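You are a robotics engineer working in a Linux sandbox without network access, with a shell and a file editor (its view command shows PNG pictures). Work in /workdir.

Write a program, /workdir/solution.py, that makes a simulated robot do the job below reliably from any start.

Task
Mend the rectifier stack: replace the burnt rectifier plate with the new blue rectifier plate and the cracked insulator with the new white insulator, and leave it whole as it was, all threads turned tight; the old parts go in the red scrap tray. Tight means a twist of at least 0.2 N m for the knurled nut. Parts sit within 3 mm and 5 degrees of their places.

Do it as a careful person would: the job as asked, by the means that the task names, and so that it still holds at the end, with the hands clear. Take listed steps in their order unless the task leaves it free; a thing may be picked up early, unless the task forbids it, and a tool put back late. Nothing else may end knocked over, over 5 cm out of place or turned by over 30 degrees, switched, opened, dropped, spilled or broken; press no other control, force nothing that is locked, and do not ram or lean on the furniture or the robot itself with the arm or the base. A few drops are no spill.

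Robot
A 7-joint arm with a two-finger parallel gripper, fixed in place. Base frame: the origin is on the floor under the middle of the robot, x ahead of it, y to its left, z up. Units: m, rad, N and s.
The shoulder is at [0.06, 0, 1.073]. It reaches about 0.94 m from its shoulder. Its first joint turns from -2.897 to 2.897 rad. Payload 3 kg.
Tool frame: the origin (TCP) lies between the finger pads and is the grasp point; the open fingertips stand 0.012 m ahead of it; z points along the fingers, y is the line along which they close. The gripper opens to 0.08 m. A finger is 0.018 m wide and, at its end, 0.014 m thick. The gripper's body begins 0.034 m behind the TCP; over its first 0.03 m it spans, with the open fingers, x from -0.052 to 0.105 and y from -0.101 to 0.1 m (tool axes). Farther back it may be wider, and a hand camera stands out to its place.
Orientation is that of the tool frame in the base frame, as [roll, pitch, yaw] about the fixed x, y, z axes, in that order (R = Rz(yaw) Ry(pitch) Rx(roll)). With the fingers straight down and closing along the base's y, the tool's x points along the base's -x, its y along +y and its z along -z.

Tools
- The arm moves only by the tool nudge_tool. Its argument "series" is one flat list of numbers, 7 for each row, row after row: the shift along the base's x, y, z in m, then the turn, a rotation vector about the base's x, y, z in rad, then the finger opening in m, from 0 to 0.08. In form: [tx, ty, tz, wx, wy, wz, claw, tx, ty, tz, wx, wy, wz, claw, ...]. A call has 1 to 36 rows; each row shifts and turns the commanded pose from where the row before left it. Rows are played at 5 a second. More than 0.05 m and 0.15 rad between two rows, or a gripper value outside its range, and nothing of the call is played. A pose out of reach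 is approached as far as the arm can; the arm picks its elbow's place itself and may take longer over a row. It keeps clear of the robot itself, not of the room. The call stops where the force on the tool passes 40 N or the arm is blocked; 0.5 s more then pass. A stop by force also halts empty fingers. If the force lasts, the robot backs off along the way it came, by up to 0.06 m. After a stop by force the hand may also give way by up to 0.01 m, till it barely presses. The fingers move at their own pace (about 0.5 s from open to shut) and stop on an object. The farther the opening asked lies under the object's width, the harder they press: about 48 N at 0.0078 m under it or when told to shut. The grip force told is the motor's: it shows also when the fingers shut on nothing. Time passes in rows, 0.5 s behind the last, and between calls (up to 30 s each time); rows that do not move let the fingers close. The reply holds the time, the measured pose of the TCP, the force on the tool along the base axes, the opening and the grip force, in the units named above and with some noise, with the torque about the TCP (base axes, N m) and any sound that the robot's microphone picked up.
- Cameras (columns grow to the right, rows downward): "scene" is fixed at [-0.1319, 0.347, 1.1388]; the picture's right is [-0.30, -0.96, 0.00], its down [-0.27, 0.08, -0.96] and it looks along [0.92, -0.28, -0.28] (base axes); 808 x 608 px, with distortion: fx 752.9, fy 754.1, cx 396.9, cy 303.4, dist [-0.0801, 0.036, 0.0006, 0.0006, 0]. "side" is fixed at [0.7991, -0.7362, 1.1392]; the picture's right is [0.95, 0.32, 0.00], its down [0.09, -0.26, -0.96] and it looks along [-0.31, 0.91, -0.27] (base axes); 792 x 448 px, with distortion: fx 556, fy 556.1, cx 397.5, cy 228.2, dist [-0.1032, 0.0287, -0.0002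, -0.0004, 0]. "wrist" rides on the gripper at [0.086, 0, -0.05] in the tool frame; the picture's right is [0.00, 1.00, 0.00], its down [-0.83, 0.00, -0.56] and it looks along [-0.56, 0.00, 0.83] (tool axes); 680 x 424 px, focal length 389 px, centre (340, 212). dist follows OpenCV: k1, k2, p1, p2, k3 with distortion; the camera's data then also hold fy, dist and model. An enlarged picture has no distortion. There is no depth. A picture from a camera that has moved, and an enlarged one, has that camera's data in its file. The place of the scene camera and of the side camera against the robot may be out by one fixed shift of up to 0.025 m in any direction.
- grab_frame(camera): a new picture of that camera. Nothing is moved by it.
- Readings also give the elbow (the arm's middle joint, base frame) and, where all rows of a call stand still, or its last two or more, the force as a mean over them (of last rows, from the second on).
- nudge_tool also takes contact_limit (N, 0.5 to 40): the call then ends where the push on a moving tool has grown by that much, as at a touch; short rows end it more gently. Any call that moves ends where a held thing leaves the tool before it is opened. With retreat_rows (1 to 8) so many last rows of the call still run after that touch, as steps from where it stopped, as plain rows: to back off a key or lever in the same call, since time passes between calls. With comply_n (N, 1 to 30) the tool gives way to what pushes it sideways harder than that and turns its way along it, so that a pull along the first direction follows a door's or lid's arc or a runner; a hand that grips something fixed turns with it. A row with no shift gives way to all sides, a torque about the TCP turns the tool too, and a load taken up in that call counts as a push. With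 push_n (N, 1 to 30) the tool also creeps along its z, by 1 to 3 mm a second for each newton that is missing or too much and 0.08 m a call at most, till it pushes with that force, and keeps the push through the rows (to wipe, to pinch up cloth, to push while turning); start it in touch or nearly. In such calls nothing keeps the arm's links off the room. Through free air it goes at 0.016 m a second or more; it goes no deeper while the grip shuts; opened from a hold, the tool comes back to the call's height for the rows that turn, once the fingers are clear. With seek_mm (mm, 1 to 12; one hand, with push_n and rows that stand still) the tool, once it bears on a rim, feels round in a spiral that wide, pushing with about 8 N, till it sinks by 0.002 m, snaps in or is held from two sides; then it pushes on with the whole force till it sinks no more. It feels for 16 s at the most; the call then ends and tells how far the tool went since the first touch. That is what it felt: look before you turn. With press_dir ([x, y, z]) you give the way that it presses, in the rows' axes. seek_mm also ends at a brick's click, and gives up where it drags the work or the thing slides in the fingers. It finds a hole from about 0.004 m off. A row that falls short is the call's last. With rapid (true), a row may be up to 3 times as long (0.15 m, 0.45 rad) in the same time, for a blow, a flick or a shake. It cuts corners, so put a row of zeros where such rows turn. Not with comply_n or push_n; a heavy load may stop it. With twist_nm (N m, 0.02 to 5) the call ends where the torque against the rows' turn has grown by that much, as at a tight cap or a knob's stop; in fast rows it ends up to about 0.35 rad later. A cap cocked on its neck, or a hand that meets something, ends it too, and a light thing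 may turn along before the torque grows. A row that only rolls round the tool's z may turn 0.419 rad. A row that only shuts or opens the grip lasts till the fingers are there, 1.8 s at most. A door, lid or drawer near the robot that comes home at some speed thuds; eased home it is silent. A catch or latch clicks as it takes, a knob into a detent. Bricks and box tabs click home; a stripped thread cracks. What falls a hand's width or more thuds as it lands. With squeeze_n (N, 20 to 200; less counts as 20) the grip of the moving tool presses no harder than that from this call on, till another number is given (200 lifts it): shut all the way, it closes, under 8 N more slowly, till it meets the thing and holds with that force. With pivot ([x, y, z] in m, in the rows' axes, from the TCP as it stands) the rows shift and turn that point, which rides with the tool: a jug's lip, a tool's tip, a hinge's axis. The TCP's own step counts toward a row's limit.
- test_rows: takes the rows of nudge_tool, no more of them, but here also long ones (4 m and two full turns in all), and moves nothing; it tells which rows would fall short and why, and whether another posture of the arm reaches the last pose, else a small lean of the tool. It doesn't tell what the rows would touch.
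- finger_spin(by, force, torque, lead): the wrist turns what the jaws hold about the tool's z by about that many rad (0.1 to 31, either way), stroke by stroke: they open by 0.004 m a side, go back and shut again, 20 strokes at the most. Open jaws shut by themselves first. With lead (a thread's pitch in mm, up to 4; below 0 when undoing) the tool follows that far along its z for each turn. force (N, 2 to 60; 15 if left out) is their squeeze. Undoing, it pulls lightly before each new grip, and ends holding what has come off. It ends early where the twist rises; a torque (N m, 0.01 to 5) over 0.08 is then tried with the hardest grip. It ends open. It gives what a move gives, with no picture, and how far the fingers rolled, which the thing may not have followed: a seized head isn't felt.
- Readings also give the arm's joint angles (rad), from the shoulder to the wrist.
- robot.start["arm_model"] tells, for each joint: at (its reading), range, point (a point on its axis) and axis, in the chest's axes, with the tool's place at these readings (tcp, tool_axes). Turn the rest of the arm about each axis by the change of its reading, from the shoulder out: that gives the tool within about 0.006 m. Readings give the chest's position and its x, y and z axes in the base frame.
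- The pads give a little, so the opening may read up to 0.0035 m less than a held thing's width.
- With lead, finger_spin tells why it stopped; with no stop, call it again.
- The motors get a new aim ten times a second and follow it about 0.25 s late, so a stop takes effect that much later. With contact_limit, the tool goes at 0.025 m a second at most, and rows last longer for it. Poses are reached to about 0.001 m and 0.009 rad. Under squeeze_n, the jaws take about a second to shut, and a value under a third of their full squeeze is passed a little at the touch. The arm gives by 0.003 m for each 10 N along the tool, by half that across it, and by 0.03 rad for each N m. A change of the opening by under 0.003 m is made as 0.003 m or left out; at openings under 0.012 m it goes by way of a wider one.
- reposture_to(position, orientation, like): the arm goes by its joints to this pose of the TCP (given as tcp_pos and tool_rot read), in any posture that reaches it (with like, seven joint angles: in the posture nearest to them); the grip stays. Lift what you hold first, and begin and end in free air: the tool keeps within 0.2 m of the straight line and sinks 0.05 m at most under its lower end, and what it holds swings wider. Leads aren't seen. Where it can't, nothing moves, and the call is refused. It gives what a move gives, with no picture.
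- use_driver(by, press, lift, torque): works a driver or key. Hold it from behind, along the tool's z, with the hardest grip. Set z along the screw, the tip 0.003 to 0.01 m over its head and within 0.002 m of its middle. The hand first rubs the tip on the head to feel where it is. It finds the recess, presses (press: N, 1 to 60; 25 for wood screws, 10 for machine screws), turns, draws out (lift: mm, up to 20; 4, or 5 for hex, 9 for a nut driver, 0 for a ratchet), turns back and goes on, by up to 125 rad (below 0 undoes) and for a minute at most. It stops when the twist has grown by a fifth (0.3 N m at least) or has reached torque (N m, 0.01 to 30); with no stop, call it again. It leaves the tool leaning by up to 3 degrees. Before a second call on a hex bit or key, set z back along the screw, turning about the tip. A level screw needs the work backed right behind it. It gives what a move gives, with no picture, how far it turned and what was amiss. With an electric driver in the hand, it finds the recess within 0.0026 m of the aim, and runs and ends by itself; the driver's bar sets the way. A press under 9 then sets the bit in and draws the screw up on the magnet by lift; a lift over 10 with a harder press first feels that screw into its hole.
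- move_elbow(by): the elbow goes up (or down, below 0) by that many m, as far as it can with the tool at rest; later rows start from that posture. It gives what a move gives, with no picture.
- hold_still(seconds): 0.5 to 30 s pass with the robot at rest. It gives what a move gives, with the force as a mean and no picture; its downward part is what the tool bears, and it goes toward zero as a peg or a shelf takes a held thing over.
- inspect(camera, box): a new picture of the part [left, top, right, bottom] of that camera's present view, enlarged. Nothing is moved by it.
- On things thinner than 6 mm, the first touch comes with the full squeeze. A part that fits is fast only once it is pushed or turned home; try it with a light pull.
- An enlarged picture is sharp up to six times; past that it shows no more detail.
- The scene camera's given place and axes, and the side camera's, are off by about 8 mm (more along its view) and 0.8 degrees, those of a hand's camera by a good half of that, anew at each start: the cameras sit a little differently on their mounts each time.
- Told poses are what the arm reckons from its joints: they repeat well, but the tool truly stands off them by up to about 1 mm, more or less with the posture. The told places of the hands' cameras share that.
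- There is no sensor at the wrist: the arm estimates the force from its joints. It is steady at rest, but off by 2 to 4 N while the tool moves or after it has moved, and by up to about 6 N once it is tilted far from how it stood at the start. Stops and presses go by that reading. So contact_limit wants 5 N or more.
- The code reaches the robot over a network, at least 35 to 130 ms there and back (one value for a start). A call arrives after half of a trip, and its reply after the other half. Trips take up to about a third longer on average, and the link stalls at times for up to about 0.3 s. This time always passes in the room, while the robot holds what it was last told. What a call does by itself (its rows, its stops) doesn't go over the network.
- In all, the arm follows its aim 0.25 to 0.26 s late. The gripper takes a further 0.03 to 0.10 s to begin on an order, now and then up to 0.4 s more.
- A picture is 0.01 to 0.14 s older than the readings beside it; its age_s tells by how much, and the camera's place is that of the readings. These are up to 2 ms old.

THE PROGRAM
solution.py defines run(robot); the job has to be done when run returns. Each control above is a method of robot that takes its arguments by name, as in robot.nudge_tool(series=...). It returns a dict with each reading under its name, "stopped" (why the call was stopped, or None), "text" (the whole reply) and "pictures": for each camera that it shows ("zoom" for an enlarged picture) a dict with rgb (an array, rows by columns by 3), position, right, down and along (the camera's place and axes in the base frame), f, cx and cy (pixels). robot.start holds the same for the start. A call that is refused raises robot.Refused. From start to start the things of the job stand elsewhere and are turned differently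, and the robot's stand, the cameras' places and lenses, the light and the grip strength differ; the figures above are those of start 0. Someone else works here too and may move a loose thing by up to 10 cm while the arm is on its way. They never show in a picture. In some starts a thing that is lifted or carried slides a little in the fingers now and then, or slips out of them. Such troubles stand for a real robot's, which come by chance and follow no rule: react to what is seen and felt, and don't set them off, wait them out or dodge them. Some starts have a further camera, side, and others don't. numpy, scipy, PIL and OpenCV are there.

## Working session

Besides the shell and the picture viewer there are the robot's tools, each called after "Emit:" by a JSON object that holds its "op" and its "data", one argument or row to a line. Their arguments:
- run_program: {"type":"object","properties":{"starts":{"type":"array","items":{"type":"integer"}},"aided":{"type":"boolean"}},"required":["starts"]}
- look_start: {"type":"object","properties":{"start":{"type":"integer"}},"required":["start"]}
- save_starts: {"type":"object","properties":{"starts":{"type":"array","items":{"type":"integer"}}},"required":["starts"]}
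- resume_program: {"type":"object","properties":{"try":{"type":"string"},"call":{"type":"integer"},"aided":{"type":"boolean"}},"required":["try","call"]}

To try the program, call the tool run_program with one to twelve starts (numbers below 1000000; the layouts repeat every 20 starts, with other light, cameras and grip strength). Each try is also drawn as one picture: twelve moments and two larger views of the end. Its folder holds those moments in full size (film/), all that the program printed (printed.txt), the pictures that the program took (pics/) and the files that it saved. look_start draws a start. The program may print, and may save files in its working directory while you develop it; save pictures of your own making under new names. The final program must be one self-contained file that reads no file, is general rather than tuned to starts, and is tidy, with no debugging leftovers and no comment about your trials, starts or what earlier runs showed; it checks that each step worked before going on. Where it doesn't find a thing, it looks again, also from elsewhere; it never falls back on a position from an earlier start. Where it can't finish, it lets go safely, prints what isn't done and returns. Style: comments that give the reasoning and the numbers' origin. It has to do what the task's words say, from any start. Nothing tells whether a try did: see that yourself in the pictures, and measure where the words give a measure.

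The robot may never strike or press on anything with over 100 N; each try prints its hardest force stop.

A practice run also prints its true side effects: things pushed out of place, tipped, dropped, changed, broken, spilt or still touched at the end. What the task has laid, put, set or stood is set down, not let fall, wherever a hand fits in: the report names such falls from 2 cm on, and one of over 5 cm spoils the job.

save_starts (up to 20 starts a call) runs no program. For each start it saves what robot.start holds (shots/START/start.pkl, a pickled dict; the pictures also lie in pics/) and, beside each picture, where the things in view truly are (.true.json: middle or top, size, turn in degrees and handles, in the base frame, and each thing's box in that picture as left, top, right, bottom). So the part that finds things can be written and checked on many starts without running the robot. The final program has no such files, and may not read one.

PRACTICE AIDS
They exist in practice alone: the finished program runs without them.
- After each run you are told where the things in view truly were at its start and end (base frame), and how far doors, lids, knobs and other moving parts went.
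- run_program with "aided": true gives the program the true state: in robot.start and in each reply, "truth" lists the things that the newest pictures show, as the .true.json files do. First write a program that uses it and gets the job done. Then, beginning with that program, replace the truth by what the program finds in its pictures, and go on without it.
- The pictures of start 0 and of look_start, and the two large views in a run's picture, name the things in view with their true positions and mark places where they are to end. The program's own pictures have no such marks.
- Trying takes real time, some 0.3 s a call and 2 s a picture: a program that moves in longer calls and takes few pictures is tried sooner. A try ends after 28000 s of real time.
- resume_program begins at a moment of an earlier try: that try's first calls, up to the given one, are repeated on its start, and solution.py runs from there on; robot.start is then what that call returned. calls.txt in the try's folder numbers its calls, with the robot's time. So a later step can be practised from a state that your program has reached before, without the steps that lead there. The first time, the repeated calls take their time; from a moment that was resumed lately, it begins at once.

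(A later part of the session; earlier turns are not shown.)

```bash
cd /workdir && sed -n 420,760p src/d_job.py
```

```text
        self.let_go(part)

    def let_go(self, part):
        self.arm.open(max(2 * part.shape.radius, self.arm.reading["grip_width"]) + RELEASE)
        if part.stacked:
            self.arm.feel_to(self.bench.clear, step=5 * MM)
        else:
            self.arm.shift(UP * max(self.bench.clear - self.arm.pos[2], 0), step=0.02)

    def give_up(self):
        """Says what is left to do, and lowers a part that is still held onto whatever is below it."""
        for part, put in self.moves:
            print(f"Not done: {put.__name__} the {part.name}.")
        if self.arm.held_width:
            with suppress(Mishap):
                self.arm.feel_to(self.bench.stud[2], step=5 * MM)
            self.let_go(self.moves[0][0])

    # ---- Taking a part

    def find(self, part):
        """The part's top: where it was last seen, else on the stud, else anywhere round the unit."""
        bench = self.bench
        if part.top is None:
            top = bench.on_stud(part, bench.visit_stack())
            if part.stacked:
                return top
        elif bench.revisit(part, bench.yaw):
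            return part.top
        bench.search(part)
        self.failed_grips.clear()
        return part.top

    def grip_pose(self, part, top, wanted_lean):
        """The hand's yaw, lean and opening for gripping the part, or None. The merit of a pose is
        counted in millimetres of room round the hand, of which 12 are plenty."""
        if part is self.bench.lug:  # further round, or unless it lies flat, the fingers would meet its tab
            yaws = [] if part.fallen else [(part.yaw + turn, abs(turn)) for turn in np.linspace(-0.55, 0.55, 23)]
        elif abs(part.axis[2]) < LEVEL:  # they close along its level diameter, or turn it that way
            yaws = [(np.arctan2(part.axis[1], part.axis[0]) + side + turn, 30 * abs(turn))
                    for side in (0, np.pi) for turn in np.linspace(-0.6, 0.6, 9)]
        else:
            yaws = [(self.bench.yaw + turn, abs(turn)) for turn in np.linspace(-np.pi, np.pi, 49)]
        options = []
        for spare, lean in itertools.product((12, 5), [wanted_lean] if part.stacked else LEANS):
            opening = 2 * part.shape.radius + spare * MM
            points = hand_points(opening)
            for yaw, cost in yaws:
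                pos = top + grip_offset(part, yaw, lean)
                room = self.bench.room(pos + hand(yaw, lean).apply(points), part) / MM
                if room > 1 and self.arm.reaches(pos, yaw, lean):
                    level = wrap(lean - part.tilt(yaw))
                    cost += 12 * abs(level - wanted_lean)
                    cost += 60 * abs(level - np.clip(level, LEANS[0], LEANS[-1]))  # it cannot be set down level
                    cost += 40 * sum(abs(wrap(yaw - y)) + abs(lean - tried) < 0.5 for y, tried in self.failed_grips)
                    options.append((yaw, lean, opening, min(room, 12) + spare - cost))
        dbg("grip pose", part.name, options and (wrap(best(options)[0] - self.bench.yaw), best(options)[1:]))  #DBG
        return best(options)[:3] if options else None

    def drag_pose(self, part):
        """The TCP's place, the hand's yaw and lean and the way to go for dragging the part 3 cm. The
        best way gives it the most room and runs along its axis, where that is tilted."""
        bench, shape = self.bench, part.shape
        flat = at_height(part.middle, bench.ground(part.middle) + shape.height)
        rim = flat + shape.radius * circle(24) - shape.height / 2 * UP
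        shares, points = np.linspace(0, 1, 4)[:, None, None], hand_points(0)

        def merit(way):
            return np.minimum(bench.room(rim + shares * way, part), 0.02).mean() + 0.3 * abs(way @ part.axis)

        for way in sorted(0.03 * circle(16), key=merit, reverse=True)[:8]:
            touch = flat + unit(way) * shape.radius / 2 * abs(part.axis[2])
            options = []
            for yaw, lean in itertools.product(bench.yaw + np.radians(range(-180, 180, 15)), LEANS):
                pos = touch + TIP_WIDTH / 2 * abs(np.sin(lean)) * UP - FINGERTIP * hand(yaw, lean).apply(UP)
                if self.arm.reaches(np.array([pos, pos + way]), yaw, lean).all():
                    room = bench.room(pos + shares * way + hand(yaw, lean).apply(points), part).min()
                    if room > -3 * MM:  # places are known to about that, and a touch does no harm
                        options.append((pos, yaw, lean, way, min(room, 10 * MM) - 6 * MM * abs(lean)))
            if options:
                dbg("drag pose", part.name, facing(bench.yaw) @ way, wrap(best(options)[1] - bench.yaw), best(options)[2::2])  #DBG
                return best(options)[:4]
        raise Unfinished(f"the hand cannot get at the {part.name}")

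    def drag(self, part):
        """Draws a part that cannot be gripped towards the open, under the tips of the shut fingers.
        One that stands on edge or leans on something comes to lie flat by that."""
        arm = self.arm
        pos, yaw, lean, way = self.drag_pose(part)
        arm.claw = 0.0
        self.bench.travel(at_height(pos, self.bench.clear), yaw, lean)
        if arm.feel_to(pos[2] + 2 * part.shape.radius, over=pos, step=5 * MM):
            arm.feel_to(pos[2] - 3 * MM, over=pos)
        arm.shift(-1.5 * MM * UP)  # the arm's give makes some 5 N of that
        arm.shift(way, 3 * MM, contact_limit=15)
        arm.shift(0.02 * UP)
        self.failed_grips.clear()

    def pick(self, part, put):
        arm, bench = self.arm, self.bench
        if put == self.scrap:
            bench.locate_tray()
        top = self.find(part)
        deep = part.stacked and top[2] + grip_offset(part, 0.0, 0.0)[2] + PALM < bench.stud[2] + STUD_TOP - 2 * MM
        pose = self.grip_pose(part, top, DEEP_LEAN if deep else 0.0)
        if not part.stacked and (pose is None or len(self.failed_grips) > 1):
            self.drag(part)
            raise Mishap("it had to be drawn into the open first")
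        if pose is None:
            raise Unfinished(f"the hand cannot get at the {part.name}")
        yaw, lean, arm.claw = pose
        self.failed_grips.append((yaw, lean))  # until it has worked
        offset = grip_offset(part, yaw, lean)
        bench.travel(at_height(top + offset, bench.clear + (0.01 if part.stacked else 0)), yaw, lean)
        if not part.stacked:
            # A last look from close by, in case it was moved while the arm was on its way.
            arm.descend(top + offset + 0.045 * UP)
            top, match = fit_level(self.camera.zoom(top, 0.045), part.shape, top, 4 * MM, part.axis)
            dbg("last look", part.name, top, (top - part.top) * 1e3, match)  #DBG
            if match < SEEN or apart(part.top, top) > 4 * MM:
                raise Mishap("it does not show where it was")
        pos = top + offset
        arm.centre(pos, MM)
        arm.descend(pos + 4 * MM * UP, step=3 * MM)
        arm.feel_to(pos[2], over=pos)
        if arm.pos[2] > pos[2] + 2.5 * MM:
            raise Mishap("something is in the fingers' way")
        arm.centre(pos, 0.6 * MM)
        if part is bench.nut and part.stacked:
            self.unscrew()
            top = arm.pos - offset
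        arm.grip(2 * part.shape.radius)
        self.held, self.lean = arm.rot.inv().apply(top - arm.pos), wrap(lean - part.tilt(yaw))
        part.top, part.axis = None, UP
        self.failed_grips.clear()
        if part.stacked and not arm.feel_to(bench.clear, step=5 * MM):
            raise Mishap("it jams on the stud")
        part.stacked = False

    def check_hold(self, part):
        """Measures how the part lies in the fingers. Its height is known best from the grip; only
        where the picture disagrees with that has it slid, and height and tilt are fitted too."""
        arm = self.arm
        guess = arm.pos + arm.rot.apply(self.held)
        view = self.camera.zoom(guess, 0.034 if part is self.bench.lug else 0.024)
        top, match = fit_level(view, part.shape, guess, 3 * MM)
        free_top, tilt, free_match = fit_held(view, part.shape, guess, arm.rot.apply([0, 1, 0]))
        dbg("in hand", part.name, facing(arm.yaw) @ (top - guess) * 1e3, match, facing(arm.yaw) @ (free_top - guess) * 1e3, "tilt", np.degrees(tilt), free_match)  #DBG
        if abs((top - guess) @ heading(arm.yaw)) > 1.2 * MM or match < max(SEEN, free_match - 0.12):
            if free_match < SEEN or np.linalg.norm(free_top - guess) > 8 * MM or abs(tilt) > 0.1:
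                raise Mishap("it has shifted in the fingers")
            top, self.lean = free_top, arm.lean - tilt
        self.held = arm.rot.inv().apply(top - arm.pos)
        if part is self.bench.lug:
            part.yaw, match = fit_yaw([view], LUG_TAB, top)
            dbg("lug yaw in hand", np.degrees(wrap(part.yaw - arm.yaw)), match)  #DBG

    # ---- Laying a part aside

    def landing(self, part, yaw, lean):
        """From the spot that the held part is set down on to the TCP."""
        return part.shape.depth(lean - self.lean) * UP - hand(yaw, lean).apply(self.held)

    def room_at(self, part, spots, yaw, lean, opening):
        """The room round the hand and the held part at each of the spots; none where it is too far."""
        offset = self.landing(part, yaw, lean)
        rim = part.shape.radius * circle(24)
        points = np.vstack([offset + hand(yaw, lean).apply(hand_points(opening)), rim, rim / 2])
        room = np.full(len(spots), -np.inf)
        near = self.arm.reaches(spots + offset, yaw, lean)
        if near.any():
            room[near] = self.bench.room(spots[near, None] + points, part)
        return room

    def set_down(self, part, spot, yaw, lean):
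        """Lowers the held part until it bears, lets go and looks whether it lies there."""
        arm = self.arm
        pos = spot + self.landing(part, yaw, lean)
        self.bench.travel(at_height(pos, self.bench.clear), yaw, lean)
        arm.descend(pos + 0.025 * UP)
        if arm.feel_to(pos[2] + 6 * MM, over=pos, step=3 * MM):
            arm.feel_to(pos[2] - 4 * MM, step=MM)
        if arm.pos[2] > pos[2] + FINGERTIP:  # more than it can have slid down in the fingers
            raise Mishap("something is in the way under it")
        part.top = spot + part.shape.height * UP
        self.let_go(part)
        if not self.bench.revisit(part, self.bench.yaw):
            raise Mishap("it does not lie where it was set down")

    def park(self, part):
        """Sets the part down on bare bench near the unit, with room to take it up again."""
        arm, bench = self.arm, self.bench
        radius = max(part.shape.radius, -LUG_SLEEVE[2] if part is bench.lug else 0) + 0.015
        leans = [lean for lean in (self.lean, *LEANS)
                 if (self.landing(part, 0, lean) + hand(0, lean).apply(hand_points(0)))[:, 2].min() > 0]
        lean = min(leans, key=lambda lean: abs(lean - self.lean), default=0.0)
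        grid = level_grid(bench.stud, 0.3, 0.01)
        spots = grid.reshape(-1, 3)
        for view in itertools.chain([bench.overview], bench.vantages()):
            free = bench.bare(view, spots, radius + 0.01) & (bench.room(spots[:, None] + radius * circle(24), part) > 0.012)
            # The best spot is near the stud and has 3 cm more of bare bench all round it.
            spare = 0.01 * distance_transform_edt(free.reshape(grid.shape[:2])).ravel()
            merit = 2 * np.minimum(spare, 0.03) - apart(spots, bench.stud)
            for yaw in bench.yaw + np.radians(sorted(range(-180, 180, 45), key=abs)):
                roomy = self.room_at(part, spots[free], yaw, lean, 2 * part.shape.radius + 12 * MM) > 0.012
                if roomy.any():
                    spot, _ = best(zip(spots[free][roomy], merit[free][roomy]))
                    dbg("park", part.name, facing(bench.yaw) @ (spot - bench.stud), roomy.sum(), yaw - bench.yaw, lean, self.lean)  #DBG
                    # A leaning hand has to go beyond the spot to see it past the part.
                    bench.travel(at_height(spot + 0.09 * lean * heading(yaw), bench.clear), yaw, lean)
                    if bench.bare(self.camera.look(), spot[None], radius, sheen=0.2)[0]:
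                        return self.set_down(part, spot, yaw, lean)
                    free &= apart(spots, spot) > radius
        raise Unfinished(f"there is no free place for the {part.name}")

    def tray_place(self, part):
        """The spot in the tray and the hand's yaw and lean with the most room (10 mm are plenty). A
        leaning hand reaches further; the part then touches down with its edge and settles flat."""
        bench = self.bench
        middle, tray_yaw = bench.tray
        spots = level_grid(TRAY_FLOOR[4] * UP, TRAY_FLOOR[3], 5 * MM).reshape(-1, 3)
        spots = spots[beside(TRAY_FLOOR, spots) < -part.shape.radius - 5 * MM]
        if bench.burnt.stacked:  # the insulator leaves the middle to the plate
            merit = 0.3 * abs(spots[:, 1])
        else:  # in a cramped tray, the fingers may have to stop at the height of the other part
            spots = np.vstack([spots, spots + 10 * MM * UP])
            merit = -0.5 * spots[:, 2]
        spots = middle + spots @ facing(tray_yaw)
        free = np.min([apart(spots, other.top) - other.shape.radius for other in bench.loose()], 0) - part.shape.radius
        options = []
        for turn, lean in itertools.product(np.radians(range(-180, 180, 15)), LEANS[abs(LEANS - self.lean) < 0.7]):
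            room = np.minimum(self.room_at(part, spots, bench.yaw + turn, lean, 2 * part.shape.radius + RELEASE), free)
            score = np.minimum(room, 10 * MM) + merit - 8 * MM * abs(lean - self.lean) - 0.3 * MM * abs(turn)
            options += [(spots[i], bench.yaw + turn, lean, score[i]) for i in np.flatnonzero(room > MM)]
        if not options:
            raise Mishap("the hand finds no room in the tray")
        dbg("tray place", part.name, facing(bench.yaw) @ (best(options)[0] - middle) * 1e3, wrap(best(options)[1] - bench.yaw), best(options)[2:])  #DBG
        return best(options)[:3]

    def scrap(self, part):
        self.set_down(part, *self.tray_place(part))

    # ---- Building the stack

    def stack(self, part):
        arm, bench = self.arm, self.bench
        bench.visit_stack()
        for _ in range(2):
            self.check_hold(part)
            yaw = arm.yaw + bench.lug_error() if part is bench.lug else bench.yaw
            seated = bench.stud + part.seat * UP - hand(yaw, self.lean).apply(self.held)  # the TCP's place
            if abs(wrap(yaw - arm.yaw)) < 0.05:
                break
            arm.go(arm.pos, yaw, self.lean)
        # The TCP's heights with the part's foot at the stud's two steps.
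        at_tip = seated[2] + STUD_TOP - part.seat + part.shape.height
        at_sleeve = at_tip - STUD_END.height
        arm.go(at_height(seated, at_tip + 12 * MM), yaw, self.lean)
        if not arm.feel_to(at_tip + 2 * MM, over=seated, stage=5 * MM):
            raise Mishap("it meets the stud too early")
        if part is bench.nut:
            self.screw_on(seated)
        else:
            self.slide_on(seated, at_sleeve)
        part.stacked = True
        self.let_go(part)
        top = bench.on_stud(part, bench.visit_stack())
        if top is None or top[2] > bench.stud[2] + part.seat + 1.8 * MM:
            raise Mishap("it does not sit in its place")
        if part is bench.lug and abs(bench.lug_error()) > np.radians(2.5):
            raise Mishap("its tab does not point the way it did")

    def slide_on(self, seated, at_sleeve):
        arm = self.arm
        lowest = max(seated[2] - 3 * MM, self.bench.stud[2] + STUD_TOP - PALM + MM)
        arm.feel_to(at_sleeve + 1.5 * MM, over=seated, stage=4.4 * MM)
        arm.centre(seated, 0.45 * MM)
        if not arm.feel_to(at_sleeve - 4 * MM):
            self.camera.zoom(arm.pos, 0.024)  #DBG
            arm.play([np.zeros(6)] * 3, push_n=6, seek_mm=2)
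            if arm.pos[2] > at_sleeve - 1.5 * MM:
                raise Mishap("it does not go onto the stud")
        if arm.pos[2] > lowest + 7 * MM:
            arm.feel_to(lowest + 6 * MM, step=3 * MM)
        arm.feel_to(lowest)

    # ---- The nut

    def unscrew(self):
        """Turns the nut off; the fingers only stay shut once it has come off its thread."""
        turned = 0.0
        while turned < 1.5 * NUT_TURNS * TURN:
            turned += max(self.arm.spin(-2 * TURN), 1.0)
            if self.arm.reading["grip_width"] < 2 * NUT.radius + MM:
                return
        raise Mishap("it does not come off its thread")

    def screw_on(self, seated):
        """Sets the nut on the stud's end, where its plain hub holds it, and turns it tight. The last
        stretches are short, as fingers that slip round it for long walk the loose unit away."""
        arm, nut = self.arm, self.bench.nut
        started = seated[2] + NUT_TURNS * PITCH + 2.5 * MM
        arm.centre(seated, 0.45 * MM)
        arm.feel_to(seated[2], step=MM)
        if arm.pos[2] > started:
            arm.play([np.zeros(6)] * 3, push_n=6, seek_mm=2)
            if arm.pos[2] > started:
                raise Mishap("it does not go onto the stud")
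        nut.stacked = True
        slid = self.held[2] - grip_offset(nut, 0.0, 0.0)[2]
        if slid > 2 * MM:  # the twist wants the whole knurl between the pads
            arm.open(2 * NUT.radius + RELEASE)
            arm.feel_to(arm.pos[2] - slid, over=seated)
        dbg("nut left", (arm.pos[2] - seated[2]) * 1e3)  #DBG
        left, reached = NUT_TURNS * TURN, 0
        while reached < 2:  # tight is the full twist twice running
            if left < -1.5 * TURN:
                raise Mishap(f"it does not take a twist of {TWIST} N m")
            left -= max(arm.spin(np.clip(left - TURN / 4, TURN / 3, 2 * TURN), torque=TWIST), 1.0)
            reached = reached + 1 if "torque asked" in (arm.reading["stopped"] or "") else 0
            truth(self, "nut", "red t")  #DBG


def run(robot):
    job = Job(robot)
    try:
        job.mend()
        print("The stack is mended and both old parts lie in the scrap tray.")
    except (Unfinished, Mishap, robot.Refused) as trouble:
        print(f"Stopped: {trouble}.")
        job.give_up()
```

```bash
cd /workdir && cat src/b_vision.py; cat src/dbg.py; cat build.py; cat ed.py; cat x6.py; cat x4.py
```

```text
# ------------------------------------------------------------------------------------------------
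# Pictures
# ------------------------------------------------------------------------------------------------

def tint(rgb):
    """Log red/green, log blue/green and half the log brightness. Light and colour cast only add a
    constant to these; the 8 grey levels keep the grain of dark pixels from counting."""
    log = np.log(np.asarray(rgb, np.float32) + 8)
    return np.stack([log[..., 0] - log[..., 1], log[..., 2] - log[..., 1], log[..., 1] / 2], -1)


class View:
    """A picture and its camera. mount corrects the told pose: shift and turn in the camera's axes."""

    def __init__(self, picture, mount=np.zeros(6)):
        told = Rotation.from_matrix(np.array([picture[k] for k in ("right", "down", "along")]).T)
        self.picture, self.mount = picture, mount
        self.rgb = np.asarray(picture["rgb"])
        self.size = np.array(self.rgb.shape[1::-1])
        self.place = np.array(picture["position"]) + told.apply(mount[:3])
        self.axes = (told * Rotation.from_rotvec(mount[3:])).as_matrix()
        self.focal = np.array([picture["f"], picture.get("fy") or picture["f"]], float)
        self.centre = np.array([picture["cx"], picture["cy"]]) - 0.5  # told from the pixel's corner
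        self.k1, self.k2 = (0, 0) if picture.get("dist") is None else picture["dist"][:2]

    def shrunk(self, factor):
        scaled = {key: self.picture[key] * factor for key in ("f", "fy", "cx", "cy") if self.picture.get(key)}
        rgb = cv2.resize(self.rgb, None, fx=factor, fy=factor, interpolation=cv2.INTER_AREA)
        return View({**self.picture, **scaled, "rgb": rgb}, self.mount)

    def bulge(self, xy):
        r2 = np.minimum((xy ** 2).sum(-1, keepdims=True), 1.0)
        return 1 + self.k1 * r2 + self.k2 * r2 ** 2

    def project(self, points):
        local = (points - self.place) @ self.axes
        xy = local[..., :2] / np.maximum(local[..., 2:], MM)
        return xy * self.bulge(xy) * self.focal + self.centre

    def rays(self, pixels):
        seen = xy = (pixels - self.centre) / self.focal
        for _ in range(3):
            xy = seen / self.bulge(xy)
        return unit(np.concatenate([xy, np.ones_like(xy[..., :1])], -1) @ self.axes.T)

    def slide_to(self, points, z):
        """The points at height z that look the same from here."""
        sight = points - self.place
        return self.place + sight * (z - self.place[2]) / np.minimum(sight[..., 2:], -MM)

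    def shows(self, points):
        pixels = self.project(points)
        return ((pixels >= 0) & (pixels <= self.size - 1)).all(-1)

    def sample(self, layer, grid):
        return cv2.remap(layer, self.project(grid).astype(np.float32), None, cv2.INTER_LINEAR,
                         borderMode=cv2.BORDER_REPLICATE)

    @cached_property
    def tints(self):
        return tint(cv2.GaussianBlur(self.rgb, (0, 0), 1.0))

    @cached_property
    def edges(self):
        return edge_field(self.rgb)

    def edge_match(self, points, tangents):
        """For each point: near 1 on an edge along its tangent, near -1 on one across, and 0 where
        there is none or the picture has ended."""
        pixels = self.project(points)
        step = unit(self.project(points + 0.1 * MM * tangents) - pixels)
        field = map_coordinates(self.edges, np.moveaxis(pixels[..., ::-1], -1, 0), order=1)
        return (field * (step[..., 1] + 1j * step[..., 0]) ** 2).real


def edge_field(rgb):
    """Edges as complex numbers. The angle is doubled, so it does not matter which side is darker;
    the size levels off at 1 well above the grain (2.5 grey levels a pixel)."""
    smooth = cv2.GaussianBlur(rgb.astype(np.float32), (0, 0), 1.2)
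    slope = (cv2.Sobel(smooth, -1, 1, 0) + 1j * cv2.Sobel(smooth, -1, 0, 1)) / 8
    strength = np.sqrt((abs(slope) ** 2).sum(-1)) + 1e-6
    return (slope ** 2).sum(-1) / strength / (strength + 2.5)


def sketch_stack(steepness):
    """The whole stack as seen from a direction whose sine of elevation is steepness: offsets to the
    right and up from the middle of its top plate, 3 mm apart, and the tints there."""
    teal, steel, soot = (62, 112, 120), (120, 100, 78), (38, 27, 21)
    copper, brass, beige = (95, 40, 14), (140, 90, 18), (105, 78, 52)
    drums = [(10.5, 28, 36, (80, 52, 12))]  # radius, foot and top in millimetres, colour
    for foot, rim, face in ((36, teal, steel), (53, teal, steel), (70, soot, soot), (87, teal, steel)):
        drums += [(27, foot + 6, foot + 9, rim), (20, foot + 9, foot + 9, face),
                  (11, foot + 9, foot + 20, copper)]
    drums[-1:] = [(10.5, 96, 104, brass), (15, 104, 112, beige), (12.3, 117, 127, brass)]
    canvas = np.zeros((140, 60, 3), np.uint8)
    for radius, foot, top, colour in drums:
        for z in range(foot, top + 1):
            middle = (30, 60 - (z - 96) * np.sqrt(1 - steepness ** 2))
            cv2.ellipse(canvas, (middle, (2 * radius, 2 * radius * steepness), 0), colour, -1)
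    rows, columns = 3 * np.array(np.nonzero(canvas[::3, ::3].any(-1)))
    return np.stack([columns - 30, 60 - rows], -1) * MM, tint(canvas[rows, columns])


def spot_stack(view, seen_from=None):
    """Where the stack's top plate roughly is, and how well the sketch correlates there.

    seen_from, another camera's place and its guess, keeps the search within 5 cm of that line of
    sight, away from the stacks drawn on the leaflet."""
    red = view.tints[..., 0]
    teal = (red < 0) & (cv2.morphologyEx(-red, cv2.MORPH_TOPHAT, np.ones((25, 25))) > 0.3)
    rows, columns = np.nonzero(cv2.dilate(teal.astype(np.uint8), np.ones((51, 51)))[::2, ::2])
    if not len(rows):
        return None, 0.0
    ahead = view.place + view.rays(2.0 * np.stack([columns, rows], -1))
    # Work benches are 0.65 to 0.85 m high.
    points = np.vstack([view.slide_to(ahead, z + PLATE_TOPS[-1]) for z in np.arange(0.65, 0.86, 0.02)])
    if seen_from:
        place, guess = seen_from
        points = points[np.linalg.norm(np.cross(points - place, unit(guess - place)), axis=1) < 0.05]
    twelfths = np.round(12 * unit(view.place - points)[:, 2])
    found = [(None, 0.0)]
    for twelfth in np.unique(twelfths[twelfths > 0]):
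        offsets, model = sketch_stack(twelfth / 12)
        model = unit((model - model.mean(0)).ravel())
        alike = points[twelfths == twelfth]
        for batch in np.array_split(alike, len(alike) // 2000 + 1):
            sight = unit(batch - view.place)
            right = unit(np.cross(sight, UP))
            pixels = view.project(batch)[:, None]
            spans = view.project(batch[:, None] + MM * np.stack([right, np.cross(right, sight)], 1))
            spots = (pixels + offsets / MM @ (spans - pixels)).astype(np.float32)
            seen = cv2.remap(view.tints, spots, None, cv2.INTER_NEAREST, borderMode=cv2.BORDER_REPLICATE)
            seen = (seen - seen.mean(1, keepdims=True)).reshape(len(batch), -1)
            # The added variance keeps plain patches from correlating by chance.
            scores = seen @ model / np.sqrt((seen ** 2).sum(1) + 0.01 * len(offsets))
            found.append((batch[scores.argmax()], scores.max()))
    return best(found)


def calibrate(pictures, marks):
    """The hand camera's mount error, and the places of the features that gave it.

    The camera sits some 4 mm off its told place, while a part has 0.35 mm of play on the stud. The
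    right correction is the one that makes the two rays to each matched feature cross. Far features
    hardly tell a shift from a turn, so marks, pairs of a picture and the pixel of one near point,
    count tenfold."""
    sift = cv2.SIFT_create(2000, contrastThreshold=0.02, enable_precise_upscale=True)
    features = [sift.detectAndCompute(cv2.cvtColor(p["rgb"], cv2.COLOR_RGB2GRAY), None) for p in pictures]
    usable = [i for i, (keys, _) in enumerate(features) if len(keys) > 1]
    pairs = []
    for i, j in itertools.combinations(usable, 2):
        matches = [a for a, b in cv2.BFMatcher().knnMatch(features[i][1], features[j][1], k=2)
                   if a.distance < 0.7 * b.distance]
        pixels = [(features[i][0][m.queryIdx].pt, features[j][0][m.trainIdx].pt) for m in matches]
        pairs.append((i, j, np.reshape(pixels, (-1, 2, 2))))

    def misses(mount):
        views = [View(p, mount) for p in pictures]
        for i, j, pixels in pairs:
            a, b = views[i].rays(pixels[:, 0]), views[j].rays(pixels[:, 1])
            normals = np.cross([a, b], unit(views[j].place - views[i].place))
            yield views[i].focal[0] * (normals[0] * b).sum(1) / np.sqrt((normals ** 2).sum((0, 2)))

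    def mark_misses(mount):
        views = [View(picture, mount) for picture, _ in marks]
        rays = np.array([view.rays(pixel) for view, (_, pixel) in zip(views, marks)])
        places = np.array([view.place for view in views])
        return 10 * pictures[0]["f"] * (unit(meet(places, rays)[0] - places) - rays)

    mount = np.zeros(6)
    for gate in (30, 4, 1):  # in pixels: false matches drop out as the fit gets better
        pairs = [(i, j, pixels[abs(miss) < gate]) for (i, j, pixels), miss in zip(pairs, misses(mount))]
        if sum(len(pixels) for _, _, pixels in pairs) < 60:
            raise Mishap("too few features are in view to calibrate the hand camera")
        mount = least_squares(lambda m: np.concatenate(list(misses(m))), mount, loss="cauchy",
                              f_scale=gate / 4, x_scale=3 * MM).x
    if marks:
        mount = least_squares(lambda m: np.concatenate([*misses(m), *mark_misses(m)]), mount, x_scale=3 * MM).x
    dbg("mount", mount * 1e3, np.concatenate(list(misses(mount))).std())  #DBG
    views = [View(p, mount) for p in pictures]
    return mount, np.array([meet([views[i].place, views[j].place], [views[i].rays(a), views[j].rays(b)])[0]
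                            for i, j, pixels in pairs for a, b in pixels])


def find_slope(points):
    """The steep plane that most of the points lie in (a point and the upward normal), or None."""
    best, most = None, 40  # fewer points than that may share a plane by chance
    if len(points) > most:
        for a, b, c in np.random.default_rng(0).choice(points, (500, 3)):
            normal = np.cross(b - a, c - a)
            if np.linalg.norm(normal) > 1e-4:
                normal = unit(normal) * np.sign(normal[2])
                count = (abs((points - a) @ normal) < 2 * MM).sum()
                if count > most and normal[2] < 0.9:
                    best, most = (a, normal), count
    return best


def find_rings(view, shape, centre, reach):
    """Places at centre's height, within reach of it, that show the circles of the shape's top; the
    most distinct one comes first."""
    cell = max(0.3 * MM, 0.7 * np.linalg.norm(centre - view.place) / view.focal[0])
    around = level_grid(np.zeros(3), shape.radius + 2 * cell, cell)
    margin = len(around) // 2
    grid = level_grid(centre, reach + margin * cell, cell)
    field = edge_field(view.sample(view.rgb, grid)) * view.shows(grid)
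    circles = [np.clip(1 - abs(apart(around, 0) - r) / cell, 0, 1) for r in shape.circles]
    model = np.mean([c / c.sum() for c in circles], 0) * np.exp(2j * np.arctan2(around[..., 1], around[..., 0]))
    match = sum(cv2.matchTemplate(half(field).astype(np.float32), half(model).astype(np.float32), cv2.TM_CCORR)
                for half in (np.real, np.imag))
    return peaks(grid[margin:-margin, margin:-margin], match, 0.1, margin)


def find_colour(view, hue, wood, centre, reach):
    """Likewise the places whose hue, over some 8 mm, is nearer to the one given than to the bench's."""
    grid = level_grid(centre, reach, MM)
    off = np.linalg.norm(view.sample(view.tints, grid)[..., :2] - wood - hue, axis=-1) / np.linalg.norm(hue)
    like = np.maximum(1 - off, 0) * view.shows(grid)
    # Taking off the wider surroundings leaves only patches as small as a part.
    return peaks(grid, cv2.GaussianBlur(like, (0, 0), 4) - cv2.GaussianBlur(like, (0, 0), 25), 0.2, 25)


def peaks(grid, scores, least, span):
    """The places that score highest within span cells and over least, the best one first."""
    highest = (scores == cv2.dilate(scores, np.ones((span, span)))) & (scores > least)
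    return grid[highest][np.argsort(-scores[highest])]


def outline(view, shape, top, axis=UP):
    """The shape's circles where the camera can see them: offsets from top, tangents and weights.
    A silhouette counts twice as much as a crease between two faces that both show."""
    turn, out = tipped(axis), circle(64)
    radii, heights = shape.profile.T[..., None, None]
    offsets = radii[1:-1] * out + heights[1:-1] * UP
    normals = np.diff(radii, axis=0) * UP - np.diff(heights, axis=0) * out
    sight = unit((view.place - top) @ turn - offsets)
    faces = sum((n * sight).sum(-1) > 0 for n in (normals[:-1], normals[1:]))
    offsets, sight, faces = (each[faces > 0] for each in (offsets, sight, faces))
    # A point is hidden if its line of sight cuts one of the body's slices, which are 1 mm apart.
    depths = np.arange(MM, shape.height - MM / 2, MM)[:, None]
    ways = -(depths + offsets[:, 2]) / sight[:, 2]
    inside = apart(offsets + ways[..., None] * sight, 0) < np.where(depths < shape.rim, shape.radius, shape.hub)
    seen = ~(inside & (ways > 0)).any(0)
    tangents = unit(np.cross(UP, offsets[seen]))
    weights = np.linalg.norm(np.cross(tangents, sight[seen]), axis=1) / faces[seen]
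    offsets = offsets[seen]
    if abs(axis[2]) < 0.9:  # on its side, the rim's two straight flanks count too, and the nut's flutes
        towards = out @ unit(at_height(sight.mean(0), 0))
        flanks = shape.radius * out[(towards > -0.05) & ((towards < 0.05) | (shape is NUT))]
        lines = np.vstack([flanks - share * shape.rim * UP for share in (0.25, 0.5, 0.75)])
        offsets, tangents = np.vstack([offsets, lines]), np.vstack([tangents, np.tile(UP, (len(lines), 1))])
        weights = np.append(weights, np.full(len(lines), 0.25 * weights.sum() / len(lines)))
    return offsets @ turn.T, tangents @ turn.T, weights


def best_outline(view, shape, tops, axis=UP):
    """The one of these nearby places where the shape's outline lies best on edges, and its match.
    Up to half of the outline may lie outside the picture without lowering that."""
    tops = np.reshape(tops, (-1, 3))
    offsets, tangents, weights = outline(view, shape, tops.mean(0), axis)
    shown = max(weights @ view.shows(tops.mean(0) + offsets), weights.sum() / 2)
    match = view.edge_match(tops[:, None] + offsets, tangents) @ weights / shown
    return tops[match.argmax()], match.max()


def best(fits):
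    """Of results that end in their match, the one that matches best."""
    return max(fits, key=lambda fit: fit[-1])


def climb(match, count):
    """The nearest peak of a function of count numbers, scaled like millimetres, and its height."""
    simplex = np.vstack([np.zeros(count), 0.2 * np.eye(count)])
    found = minimize(lambda x: -match(x), simplex[0], method="Nelder-Mead",
                     options={"initial_simplex": simplex, "xatol": 0.01, "fatol": 1e-3})
    return found.x, -found.fun


# An outline matches by 0.5 to 0.85 where the thing is, and by under 0.3 on anything else.
SEEN = 0.36


def fit_level(view, shape, guess, reach=0.0, axis=UP):
    """The top of a shape that lies at the height of guess, and its outline's match."""
    rings = find_rings(view, shape, guess, reach)[:2] if reach else []
    top, _ = best(best_outline(view, shape, level_grid(start, 1.2 * MM, 0.2 * MM), axis) for start in (guess, *rings))
    shift, match = climb(lambda x: best_outline(view, shape, top + MM * np.append(x, 0), axis)[1], 2)
    return top + MM * np.append(shift, 0), match


def fit_held(view, shape, guess, hinge):
    """The top of a shape in the fingers, its tilt about the line between the pads, and its match.
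    Its distance follows from the size it appears in."""
    top, _ = best(fit_level(view, shape, guess - slide * MM * UP, 8 * MM) for slide in np.arange(-1.5, 7, 1.5))
    # A unit of each of the four numbers moves the outline by about a millimetre.
    shifts = MM * np.array([[1, 0, 0], [0, 1, 0], 0.07 / shape.radius * unit(top - view.place)])
    turn = MM / shape.radius
    x, match = climb(lambda x: best_outline(view, shape, top + x[:3] @ shifts,
                                            unit(UP + x[3] * turn * np.cross(hinge, UP)))[1], 4)
    return top + x[:3] @ shifts, np.arctan(x[3] * turn), match


def fit_fallen(view, shape, guess, ground):
    """The top, axis and match of a shape that lies on the ground at any tilt, near the line of sight
    to guess. By itself a part rests flat, on its side or (the nut) on the edges of rim and hub, so
    other tilts have to match better."""
    rests = np.radians([0, 50, 90, 180])

    def match(picture, places, axis):
        half, tilt = axis * shape.height / 2, np.arccos(axis[2])
        top, score = best_outline(picture, shape, view.slide_to(places, ground + shape.depth(tilt) - half[2]) + half, axis)
        return top - half, axis, score - min(0.6 * abs(rests - tilt).min(), 0.1)

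    def refine(picture, middle, axis):
        tips = MM / shape.radius * tipped(axis).T[:2]  # two ways across the axis

        def moved(x):
            return match(picture, middle + MM * np.append(x[:2], 0), unit(axis + x[2:] @ tips))
        return moved(climb(lambda x: moved(x)[2], 4)[0])

    # At half a millimetre a pixel, the edges are as wide as the steps of the first search.
    coarse = view.shrunk(min(np.linalg.norm(guess - view.place) / view.focal[0] / (0.5 * MM), 1))
    places, fits = level_grid(guess, 0.8 * shape.radius, 1.4 * MM), []
    for tilt in np.radians(range(0, 181 if shape.hub else 91, 15)):
        axes = np.sin(tilt) * circle(round(23 * np.sin(tilt)) + 1) + np.cos(tilt) * UP
        for sector in np.array_split(axes, len(axes) // 8 + 1):
            fit = best(match(coarse, places, axis) for axis in sector)
            fits.append(refine(view, *refine(coarse, *fit[:2])[:2]))
    middle, axis, score = best(fits)
    return middle + axis * shape.height / 2, axis, score


def fit_yaw(views, boxes, origin):
    """The yaw about origin at which the top edges of the boxes match best, and that match."""
    points, tangents = [], []
    for left, right, front, back, top in boxes:
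        corners = np.array([[left, front, top], [right, front, top], [right, back, top], [left, back, top]])
        for a, b in zip(corners, np.roll(corners, 1, 0)):
            along = np.linspace(a, b, round(apart(a, b) / MM))[1:-1]
            points += list(along)
            tangents += [unit(b - a)] * len(along)
    yaws = np.radians(np.arange(-180, 180, 0.25))
    points, tangents = np.array(points), np.array(tangents)
    match = [np.mean([view.edge_match(origin + points @ axes, tangents @ axes) for view in views])
             for axes in map(facing, yaws)]
    return yaws[np.argmax(match)], max(match)


def find_tray(view, centre, wood):
    """The middle and yaw of the red tray on the bench round centre, or None unless all of it shows."""
    cell, height = 1.5 * MM, TRAY_WALLS[0, 4]
    grid = level_grid(centre + UP * height / 2, 0.4, cell)
    shown = view.shows(grid)
    red = shown & (view.sample(view.tints, grid)[..., 0] - wood[0] > 0.5)  # the tray is 1.1 redder
    red = cv2.morphologyEx(red.astype(np.uint8), cv2.MORPH_OPEN, np.ones((3, 3)))
    border = cv2.dilate((~shown).astype(np.uint8), np.ones((3, 3)))
    for contour in cv2.findContours(red, cv2.RETR_EXTERNAL, cv2.CHAIN_APPROX_NONE)[0]:
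        middle, sides, angle = cv2.minAreaRect(contour)
        cut_off = border[contour[:, 0, 1], contour[:, 0, 0]].sum() > 10
        if not cut_off and 0.09 < min(sides) * cell < 0.135 and 0.15 < max(sides) * cell < 0.2:
            dbg("tray", np.array(sides) * cell)  #DBG
            middle = grid[0, 0] + np.append(middle, 0) * cell
            yaw = np.radians(angle + (0 if sides[0] > sides[1] else 90))
            # Seen at a slant, the far rim sticks out more than the near foot; take that off.
            corners = np.array(list(itertools.product(TRAY_FLOOR[:2], TRAY_FLOOR[2:4], (-height / 2, height / 2))))
            seen = (view.slide_to(middle + corners @ facing(yaw), middle[2]) - middle) @ facing(yaw).T
            return at_height(middle - (seen.min(0) + seen.max(0)) / 2 @ facing(yaw), centre[2]), yaw
    return None




# ---- development only
import time as _time, pickle as _pickle, base64 as _b64, zlib as _zlib, io as _io
_T0 = _time.time()
_LOG = None
_print = print
def print(*a, flush=False):
    if _LOG: _print(*a, file=_LOG, flush=True)
    if not (_LOG and flush): _print(*a)
cv2.setNumThreads(1)
def _f(x):
    if isinstance(x, (float, np.floating)): return ('%.4f' if abs(x) < 1.2 else '%.2f') % x
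    if isinstance(x, np.ndarray) and x.ndim == 1: return '[' + ' '.join(('%.4f' if abs(x).max() < 1.2 else '%.2f') % v for v in x) + ']'
    if isinstance(x, (list, tuple, np.ndarray)): return '[' + ' '.join(_f(v) for v in x) + ']'
    return str(x)
def dbg(*a): print('  #', *[_f(x) for x in a], flush=True)
class _Log:
    def __init__(s, robot): s.r = robot; s.n = 0; s.start = robot.start; s.Refused = robot.Refused; s.aided = 'truth' in robot.start
    def __getattr__(s, name):
        def call(**k):
            if _time.time() - _T0 > 60 * _MINUTES: raise _Stop
            r = getattr(s.r, name)(**k); s.n += 1
            if name in ('inspect', 'grab_frame') and 'truth' in r:
                import json; open('truth.jsonl', 'a').write(json.dumps([s.n, r['truth']], default=lambda o: np.asarray(o).tolist()) + '\n')
            if name == 'finger_spin':
                k = {'by': round(k['by'], 1)}
                if 'fingers rolled' not in r: print('KEYS', list(r)); r['fingers rolled'] = float(r['text'].split('fingers rolled:')[1].split()[0])
            if 'tcp_pos' in r:
                rows = np.reshape(k.pop('series', np.zeros(7)), (-1, 7)); d = rows.sum(0)
                extra = [l[:150] for l in r['text'].split('\n') if l.split(':')[0] not in ('t', 'tcp_pos', 'tool_rot', 'force', 'torque', 'grip_width', 'finger_force', 'joint angles', 'elbow', 'chest position', 'chest axes', "joints allow a turn about the tool's z of", 'mean force')]
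                extra = ' | '.join(extra).replace('the force on the tool changed by as much as was asked', 'TOUCH').split('; the commanded')[0]
                print('>%d t%.0f/%.0f %dr d(%.1f %.1f %.1f) w%.2f %s-> (%.1f %.1f %.1f) r(%.3f %.3f %.3f) F(%.0f %.0f %.1f) T%.2f g%.1f/%.0f %s' % (
                    s.n, r['t'], _time.time() - _T0, len(rows), *(d[:3] * 1e3), d[5], ''.join('%s=%s ' % (a[:5], b) for a, b in k.items()), *(np.array(r['tcp_pos']) * 1e3),
                    wrap(r['tool_rot'][0] - np.pi), *r['tool_rot'][1:], *r['force'], r['torque'][2], r['grip_width'] * 1e3, r['finger_force'], extra), flush=True)
            else: print('>%d %s' % (s.n, name), flush=True)
            return r
        return call
def truth(job, *names):
    if job.arm.robot.aided:
        T = job.arm.robot.grab_frame(camera='scene')['truth']; T = T['things'] if isinstance(T, dict) else T
        dbg('TRUE', [(t['name'], t.get('centre'), t.get('yaw'), t.get('tilt')) for t in T if any(n in t['name'] for n in names)])
class _P(_pickle.Pickler):
    def persistent_id(s, o):
        if isinstance(o, _Log): return 'robot'
        for k, v in globals().items():
            if v is o and (isinstance(o, Shape) or (isinstance(o, type) and o.__module__ == __name__)): return k
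class _U(_pickle.Unpickler):
    def persistent_load(s, k): return s.robot if k == 'robot' else globals()[k]
class _Stop(Exception): pass
def checkpoint(job):
    n = job.arm.robot.n
    for k in ('tints', 'edges'): job.bench.overview.__dict__.pop(k, None)
    b = _io.BytesIO(); _P(b).dump((job.arm, job.camera, job.bench, [(p, m.__name__) for p, m in job.moves]))
    open('state_%d.pkl' % n, 'wb').write(b.getvalue())
    print('=== call', n, [(p.name, m.__name__) for p, m in job.moves[:1]], flush=True)
    if len(job.moves) <= _LEFT: raise _Stop
_run = run
def run(robot):
    global _LOG
    _LOG = open('log.txt', 'w')
    robot = _Log(robot)
    if _STATE:
        u = _U(_io.BytesIO(_zlib.decompress(_b64.b64decode(_STATE)))); u.robot = robot; st = u.load(); robot.n = _CALL
        robot.start = dict(robot.start)
        def init(job, robot):
            job.arm, job.camera, job.bench, moves = st; job.lean = 0.0
            job.moves = [(p, getattr(job, m)) for p, m in moves]
        Job.__init__ = init
    try: _run(robot)
    except _Stop: print('STOP')
"""build.py final | dev [left=N] [state=run:call]"""
import sys,base64,zlib,glob,re
src=''.join(open(f).read() for f in sorted(glob.glob('/workdir/src/[a-e]_*.py')))
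opt=dict(a.split('=') for a in sys.argv[2:])
if sys.argv[1]=='final':
    out=[]
    for l in src.split('\n'):
        if l.endswith('#DBG'): continue
        if l.endswith('#DEDENT'): l=l[4:-len('  #DEDENT')]
        out.append(l)
    src='\n'.join(out)
else:
    src+=open('/workdir/src/dbg.py').read()
    st,call='',0
    if 'state' in opt:
        run,call=opt['state'].split(':'); st=base64.b64encode(zlib.compress(open(f'/workdir/runs/{run}/state_{call}.pkl','rb').read())).decode()
    src+=f"_MINUTES={opt.get('min',85)}\n_LEFT={opt.get('left',-1)}\n_CALL={call}\n_STATE={st!r}\n"
if 'exp' in opt: src+=open(opt['exp']).read()
open(opt.get('out','/workdir/solution.py'),'w').write(src)
compile(src,'s','exec'); print(len(src.split('\n')),'lines')
def sub(f,*pairs):
    p='/workdir/src/'+f; s=open(p).read()
    for a,b in zip(pairs[::2],pairs[1::2]):
        if '…' in a:
            a0,a1=a.split('…'); assert s.count(a0)==1,(s.count(a0),a0); i=s.index(a0); j=s.index(a1,i+len(a0)); s=s[:i]+b+s[j:]
        else:
            assert s.count(a)==1,(s.count(a),a); s=s.replace(a,b)
    open(p,'w').write(s)
# practice only: parts are let go at a random point of a carry, again and again
_slip = {'left': None}
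_play0 = Arm.play
def _play(self, steps, **options):
    if self.held_width and _slip['left'] is not None:
        way = np.cumsum([np.linalg.norm(s[:3]) for s in steps])
        if way[-1] > _slip['left']:
            k = int(np.argmax(way > _slip['left'])); _slip['left'] = None
            if k > 30: _play0(self, steps[:k - 5], **options); steps = steps[k - 5:]; k = 5
            series = [float(x) for i, s in enumerate(steps[:k + 3]) for x in (*s, self.claw if i < k else self.held_width + 0.008)]
            self.reading = self.robot.nudge_tool(series=series, **options); self.claw = self.held_width + 0.008; self.held_width = None
            dbg('DROP')
            raise Mishap('dropped')
        _slip['left'] -= way[-1]
    return _play0(self, steps, **options)
Arm.play = _play
def _mend(self):
    b, arm = self.bench, self.arm
    if b.stud is None: b.survey()
    rng = np.random.default_rng(int(abs(self.camera.mount[0]) * 1e7))
    park, state = self.park, {}
    def detour(part):
        if _slip['left'] is not None and state.pop('go', None):
            b.visit_stack(); arm.go(at_height(b.stud, b.clear), b.yaw)
        return park(part)
    self.park = detour
    tally = []
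    for part, put, n in ((b.nut, self.park, 4), (b.cracked, self.scrap, 0), (b.lug, self.park, 6), (b.plate, self.park, 0), (b.spacer, self.park, 4), (b.white, None, 1), (b.plate, None, 2)):
        try:
            if put: self.move(part, put)
            for i in range(n):
                _slip['left'] = rng.uniform(0.05, 0.5); state['go'] = 1
                print('=== call', arm.robot.n, 'cycle', part.name, round(_slip['left'], 2), flush=True)
                self.move(part, self.park)
                tally.append(part.name.split()[-1] + ('' if _slip['left'] is None else '0')); _slip['left'] = None
        except Unfinished as e:
            print('FAILED', arm.robot.n, e); tally.append(part.name.upper()); _slip['left'] = None; self.failed_grips.clear()
            if arm.held_width: return self.give_up()
    _print(' '.join(tally))
Job.mend = _mend
_print1 = print
def print(*a, flush=False): _print1(*a, flush=flush or str(a[0]).startswith(('Trying', 'The stack')))
def _mend(s):
    a,b=s.arm,s.bench; b.survey()
    s.move(b.nut,s.park); truth(s,'black'); s.move(b.nut,s.stack)
    roll=lambda w: a.play([(0,0,0,0,0,w/int(abs(w)/.4+1))]*int(abs(w)/.4+1))
    pos=b.stud+NUT_TOP*UP+grip_offset(NUT,0,0); y=a.mid_yaw(pos)
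    a.claw=.035; a.go(pos+.03*UP,y); a.feel_to(pos[2],over=pos,step=.004); a.centre(pos,.0005)
    for k in range(3):
        a.claw=.009; a.play([np.zeros(6)],squeeze_n=200); T=[a.reading['torque'][2]]
        for i in range(14): roll(.05); T.append(a.reading['torque'][2])
        roll(.6)
        for i in range(2): roll(.05); T.append(a.reading['torque'][2])
        print('  # BREAK',a.reading['finger_force'],T,flush=True); truth(s,'nut'); a.open(.035); roll(-.3*k)
        for i in range(2): a.spin(TURN/3,torque=TWIST); truth(s,'nut','red t')
Job.mend=_mend
```

```bash
cd /workdir && python t27.py 018 | cut -c1-170 | head -70; grep -h "leant on" runs/018_*/log.txt | cut -c1-300 | head -3; grep -n "room > \|room <" src_017/d_job.py | cut -c1-200
```

```text
insulator FAIL 160 0.39 670 (-72 62 13)135 LLLLDLLDLLD 936 the  could not be put i
insulator FAIL 164 0.32 527 (-13 62 14)90  543 the stack is no longer 
insulator FAIL 174 0.4 630 (1 -1 83)0 LLDLDHLDLLD 775 the  could not be put i
lug FAIL 161 0.22 469 (7 -72 13)23  612 there is no free place 
lug FAIL 164 0.37 470 (20 -10 98)174  486 the stack is no longer 
lug FAIL 166 0.34 489 (89 -32 9)68 (74 -36 9)90 D 529 the hand cannot get at 
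lug FAIL 167 0.33 602 (77 95 4)180  611 the hand cannot get at 
lug FAIL 169 0.48 279 (-133 -158 9)90 (-161 -165 9)90 (-191 -172 9)90 (-219 -176 9)90 DDDDDDDD 465 the  was not found
lug FAIL 171 0.35 411 (19 81 4)180  430 the hand cannot get at 
lug FAIL 175 0.17 335  DDDDDDDDDDD 483 the  could not be put i
lug FAIL 179 0.39 451 (32 71 15)92 DDD 583 the hand cannot get at 
nut FAIL 160 0.28 159 (23 96 9)18  172 the hand cannot get at 
nut FAIL 164 0.23 190 (-17 -31 27)0  235 the  was not found
nut FAIL 165 0.27 62 (-37 -38 32)90 DDDDDDDDDDD 215 the  could not be put i
nut FAIL 166 0.31 65 (-47 79 12)90  77 the hand cannot get at t
nut FAIL 167 0.35 305 (55 -47 12)90  362 the  was not found
nut FAIL 171 0.2 106 (16 -63 7)0 DDDDDDDDDDD 242 the  could not be put i
nut FAIL 174 0.36 204 (-39 62 7)0  215 the hand cannot get at 
nut FAIL 175 0.25 140 (60 43 7)180 DDDDDDDDDDD 276 the  could not be put i
nut FAIL 179 0.23 206 (6 -64 7)0 (4 -60 10)20 (3 -64 10)48 (3 -59 10)26 DDDDDLLDDDD 323 the  could not be put i
plate FAIL 160 0.21 947 (31 -72 14)157 (-37 -111 4)180 (-22 -86 4)180 (-24 -81 4)180 CCDCCDCCDC 1103 the  could not be put 
plate FAIL 163 0.38 767 (69 -2 4)180 (96 -1 4)180 (108 25 4)180 LLDHHDHHDCC 884 the  could not be put i
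plate FAIL 165 0.33 923 (-69 15 72)0 (-80 -182 4)180 (-60 -171 4)180 (-61 -131 4)180 SCCDCCD 1073 the  was not found
plate FAIL 167 0.14 1293 (242 42 4)180 HHDHHDHHDHH 1449 the  could not be put 
plate FAIL 169 0.36 836   886 the hand cannot get at 
plate FAIL 171 0.3 792 (-20 -82 4)180 (-10 -83 4)180 HCDFCDHCDHC 939 the  could not be put i
spacer FAIL 160 0.26 619 (-27 -32 24)0 D 658 the hand cannot get at 
spacer FAIL 165 0.31 714 (44 -63 4)0 (15 -67 10)90 (1 -69 10)90 (-6 -67 10)90 SDDHHDHHDHH 872 the  could not be put i
spacer FAIL 167 0.34 762 (47 85 8)155 DLLLDLLLLLL 1179 the  could not be put 
spacer FAIL 171 0.28 596 (-49 -58 10)90 (-44 -56 10)90 DDDDDDDDDDD 744 the  could not be put i
spacer FAIL 174 0.38 560 (25 -65 10)90  617 the  was not found
spacer FAIL 179 0.26 637 (-73 75 4)180  658 the hand cannot get at 
>201 t590/1077 14r d(0.3 -0.2 -41.2) w0.00 conta=6 -> (902.2 47.0 762.4) r(-0.008 -0.843 0.267) F(-1 -1 0.5) T-0.15 g30.0/0 the forearm leant on something, up to 15 N
>202 t591/1078 2r d(-0.9 -0.3 -4.9) w0.00 conta=6 -> (903.2 46.8 763.4) r(-0.007 -0.850 0.265) F(-1 -2 0.5) T-0.11 g30.0/0 the forearm leant on something, up to 33 N | hardest press of base, trunk or arm so far: 33 N
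>203 t592/1079 3r d(-1.6 -0.1 -5.9) w0.00 conta=6 -> (905.8 46.5 765.4) r(-0.009 -0.857 0.265) F(-1 -1 -0.2) T-0.27 g30.0/0 the forearm leant on something, up to 44 N | hardest press of base, trunk or arm so far: 44 N | stops so far: 1 | stopped in row 3: the arm was blocked (forearm on something ou
440:                if room > -3 and self.arm.reaches(pos, yaw, lean):  # places are known to about 3 mm
445:                    cost += 100 * (room < 2)  # the last resort, as the fingers may touch something
582:            options += [(spots[i], bench.yaw + turn, lean, score[i]) for i in np.flatnonzero(room > MM)]
```

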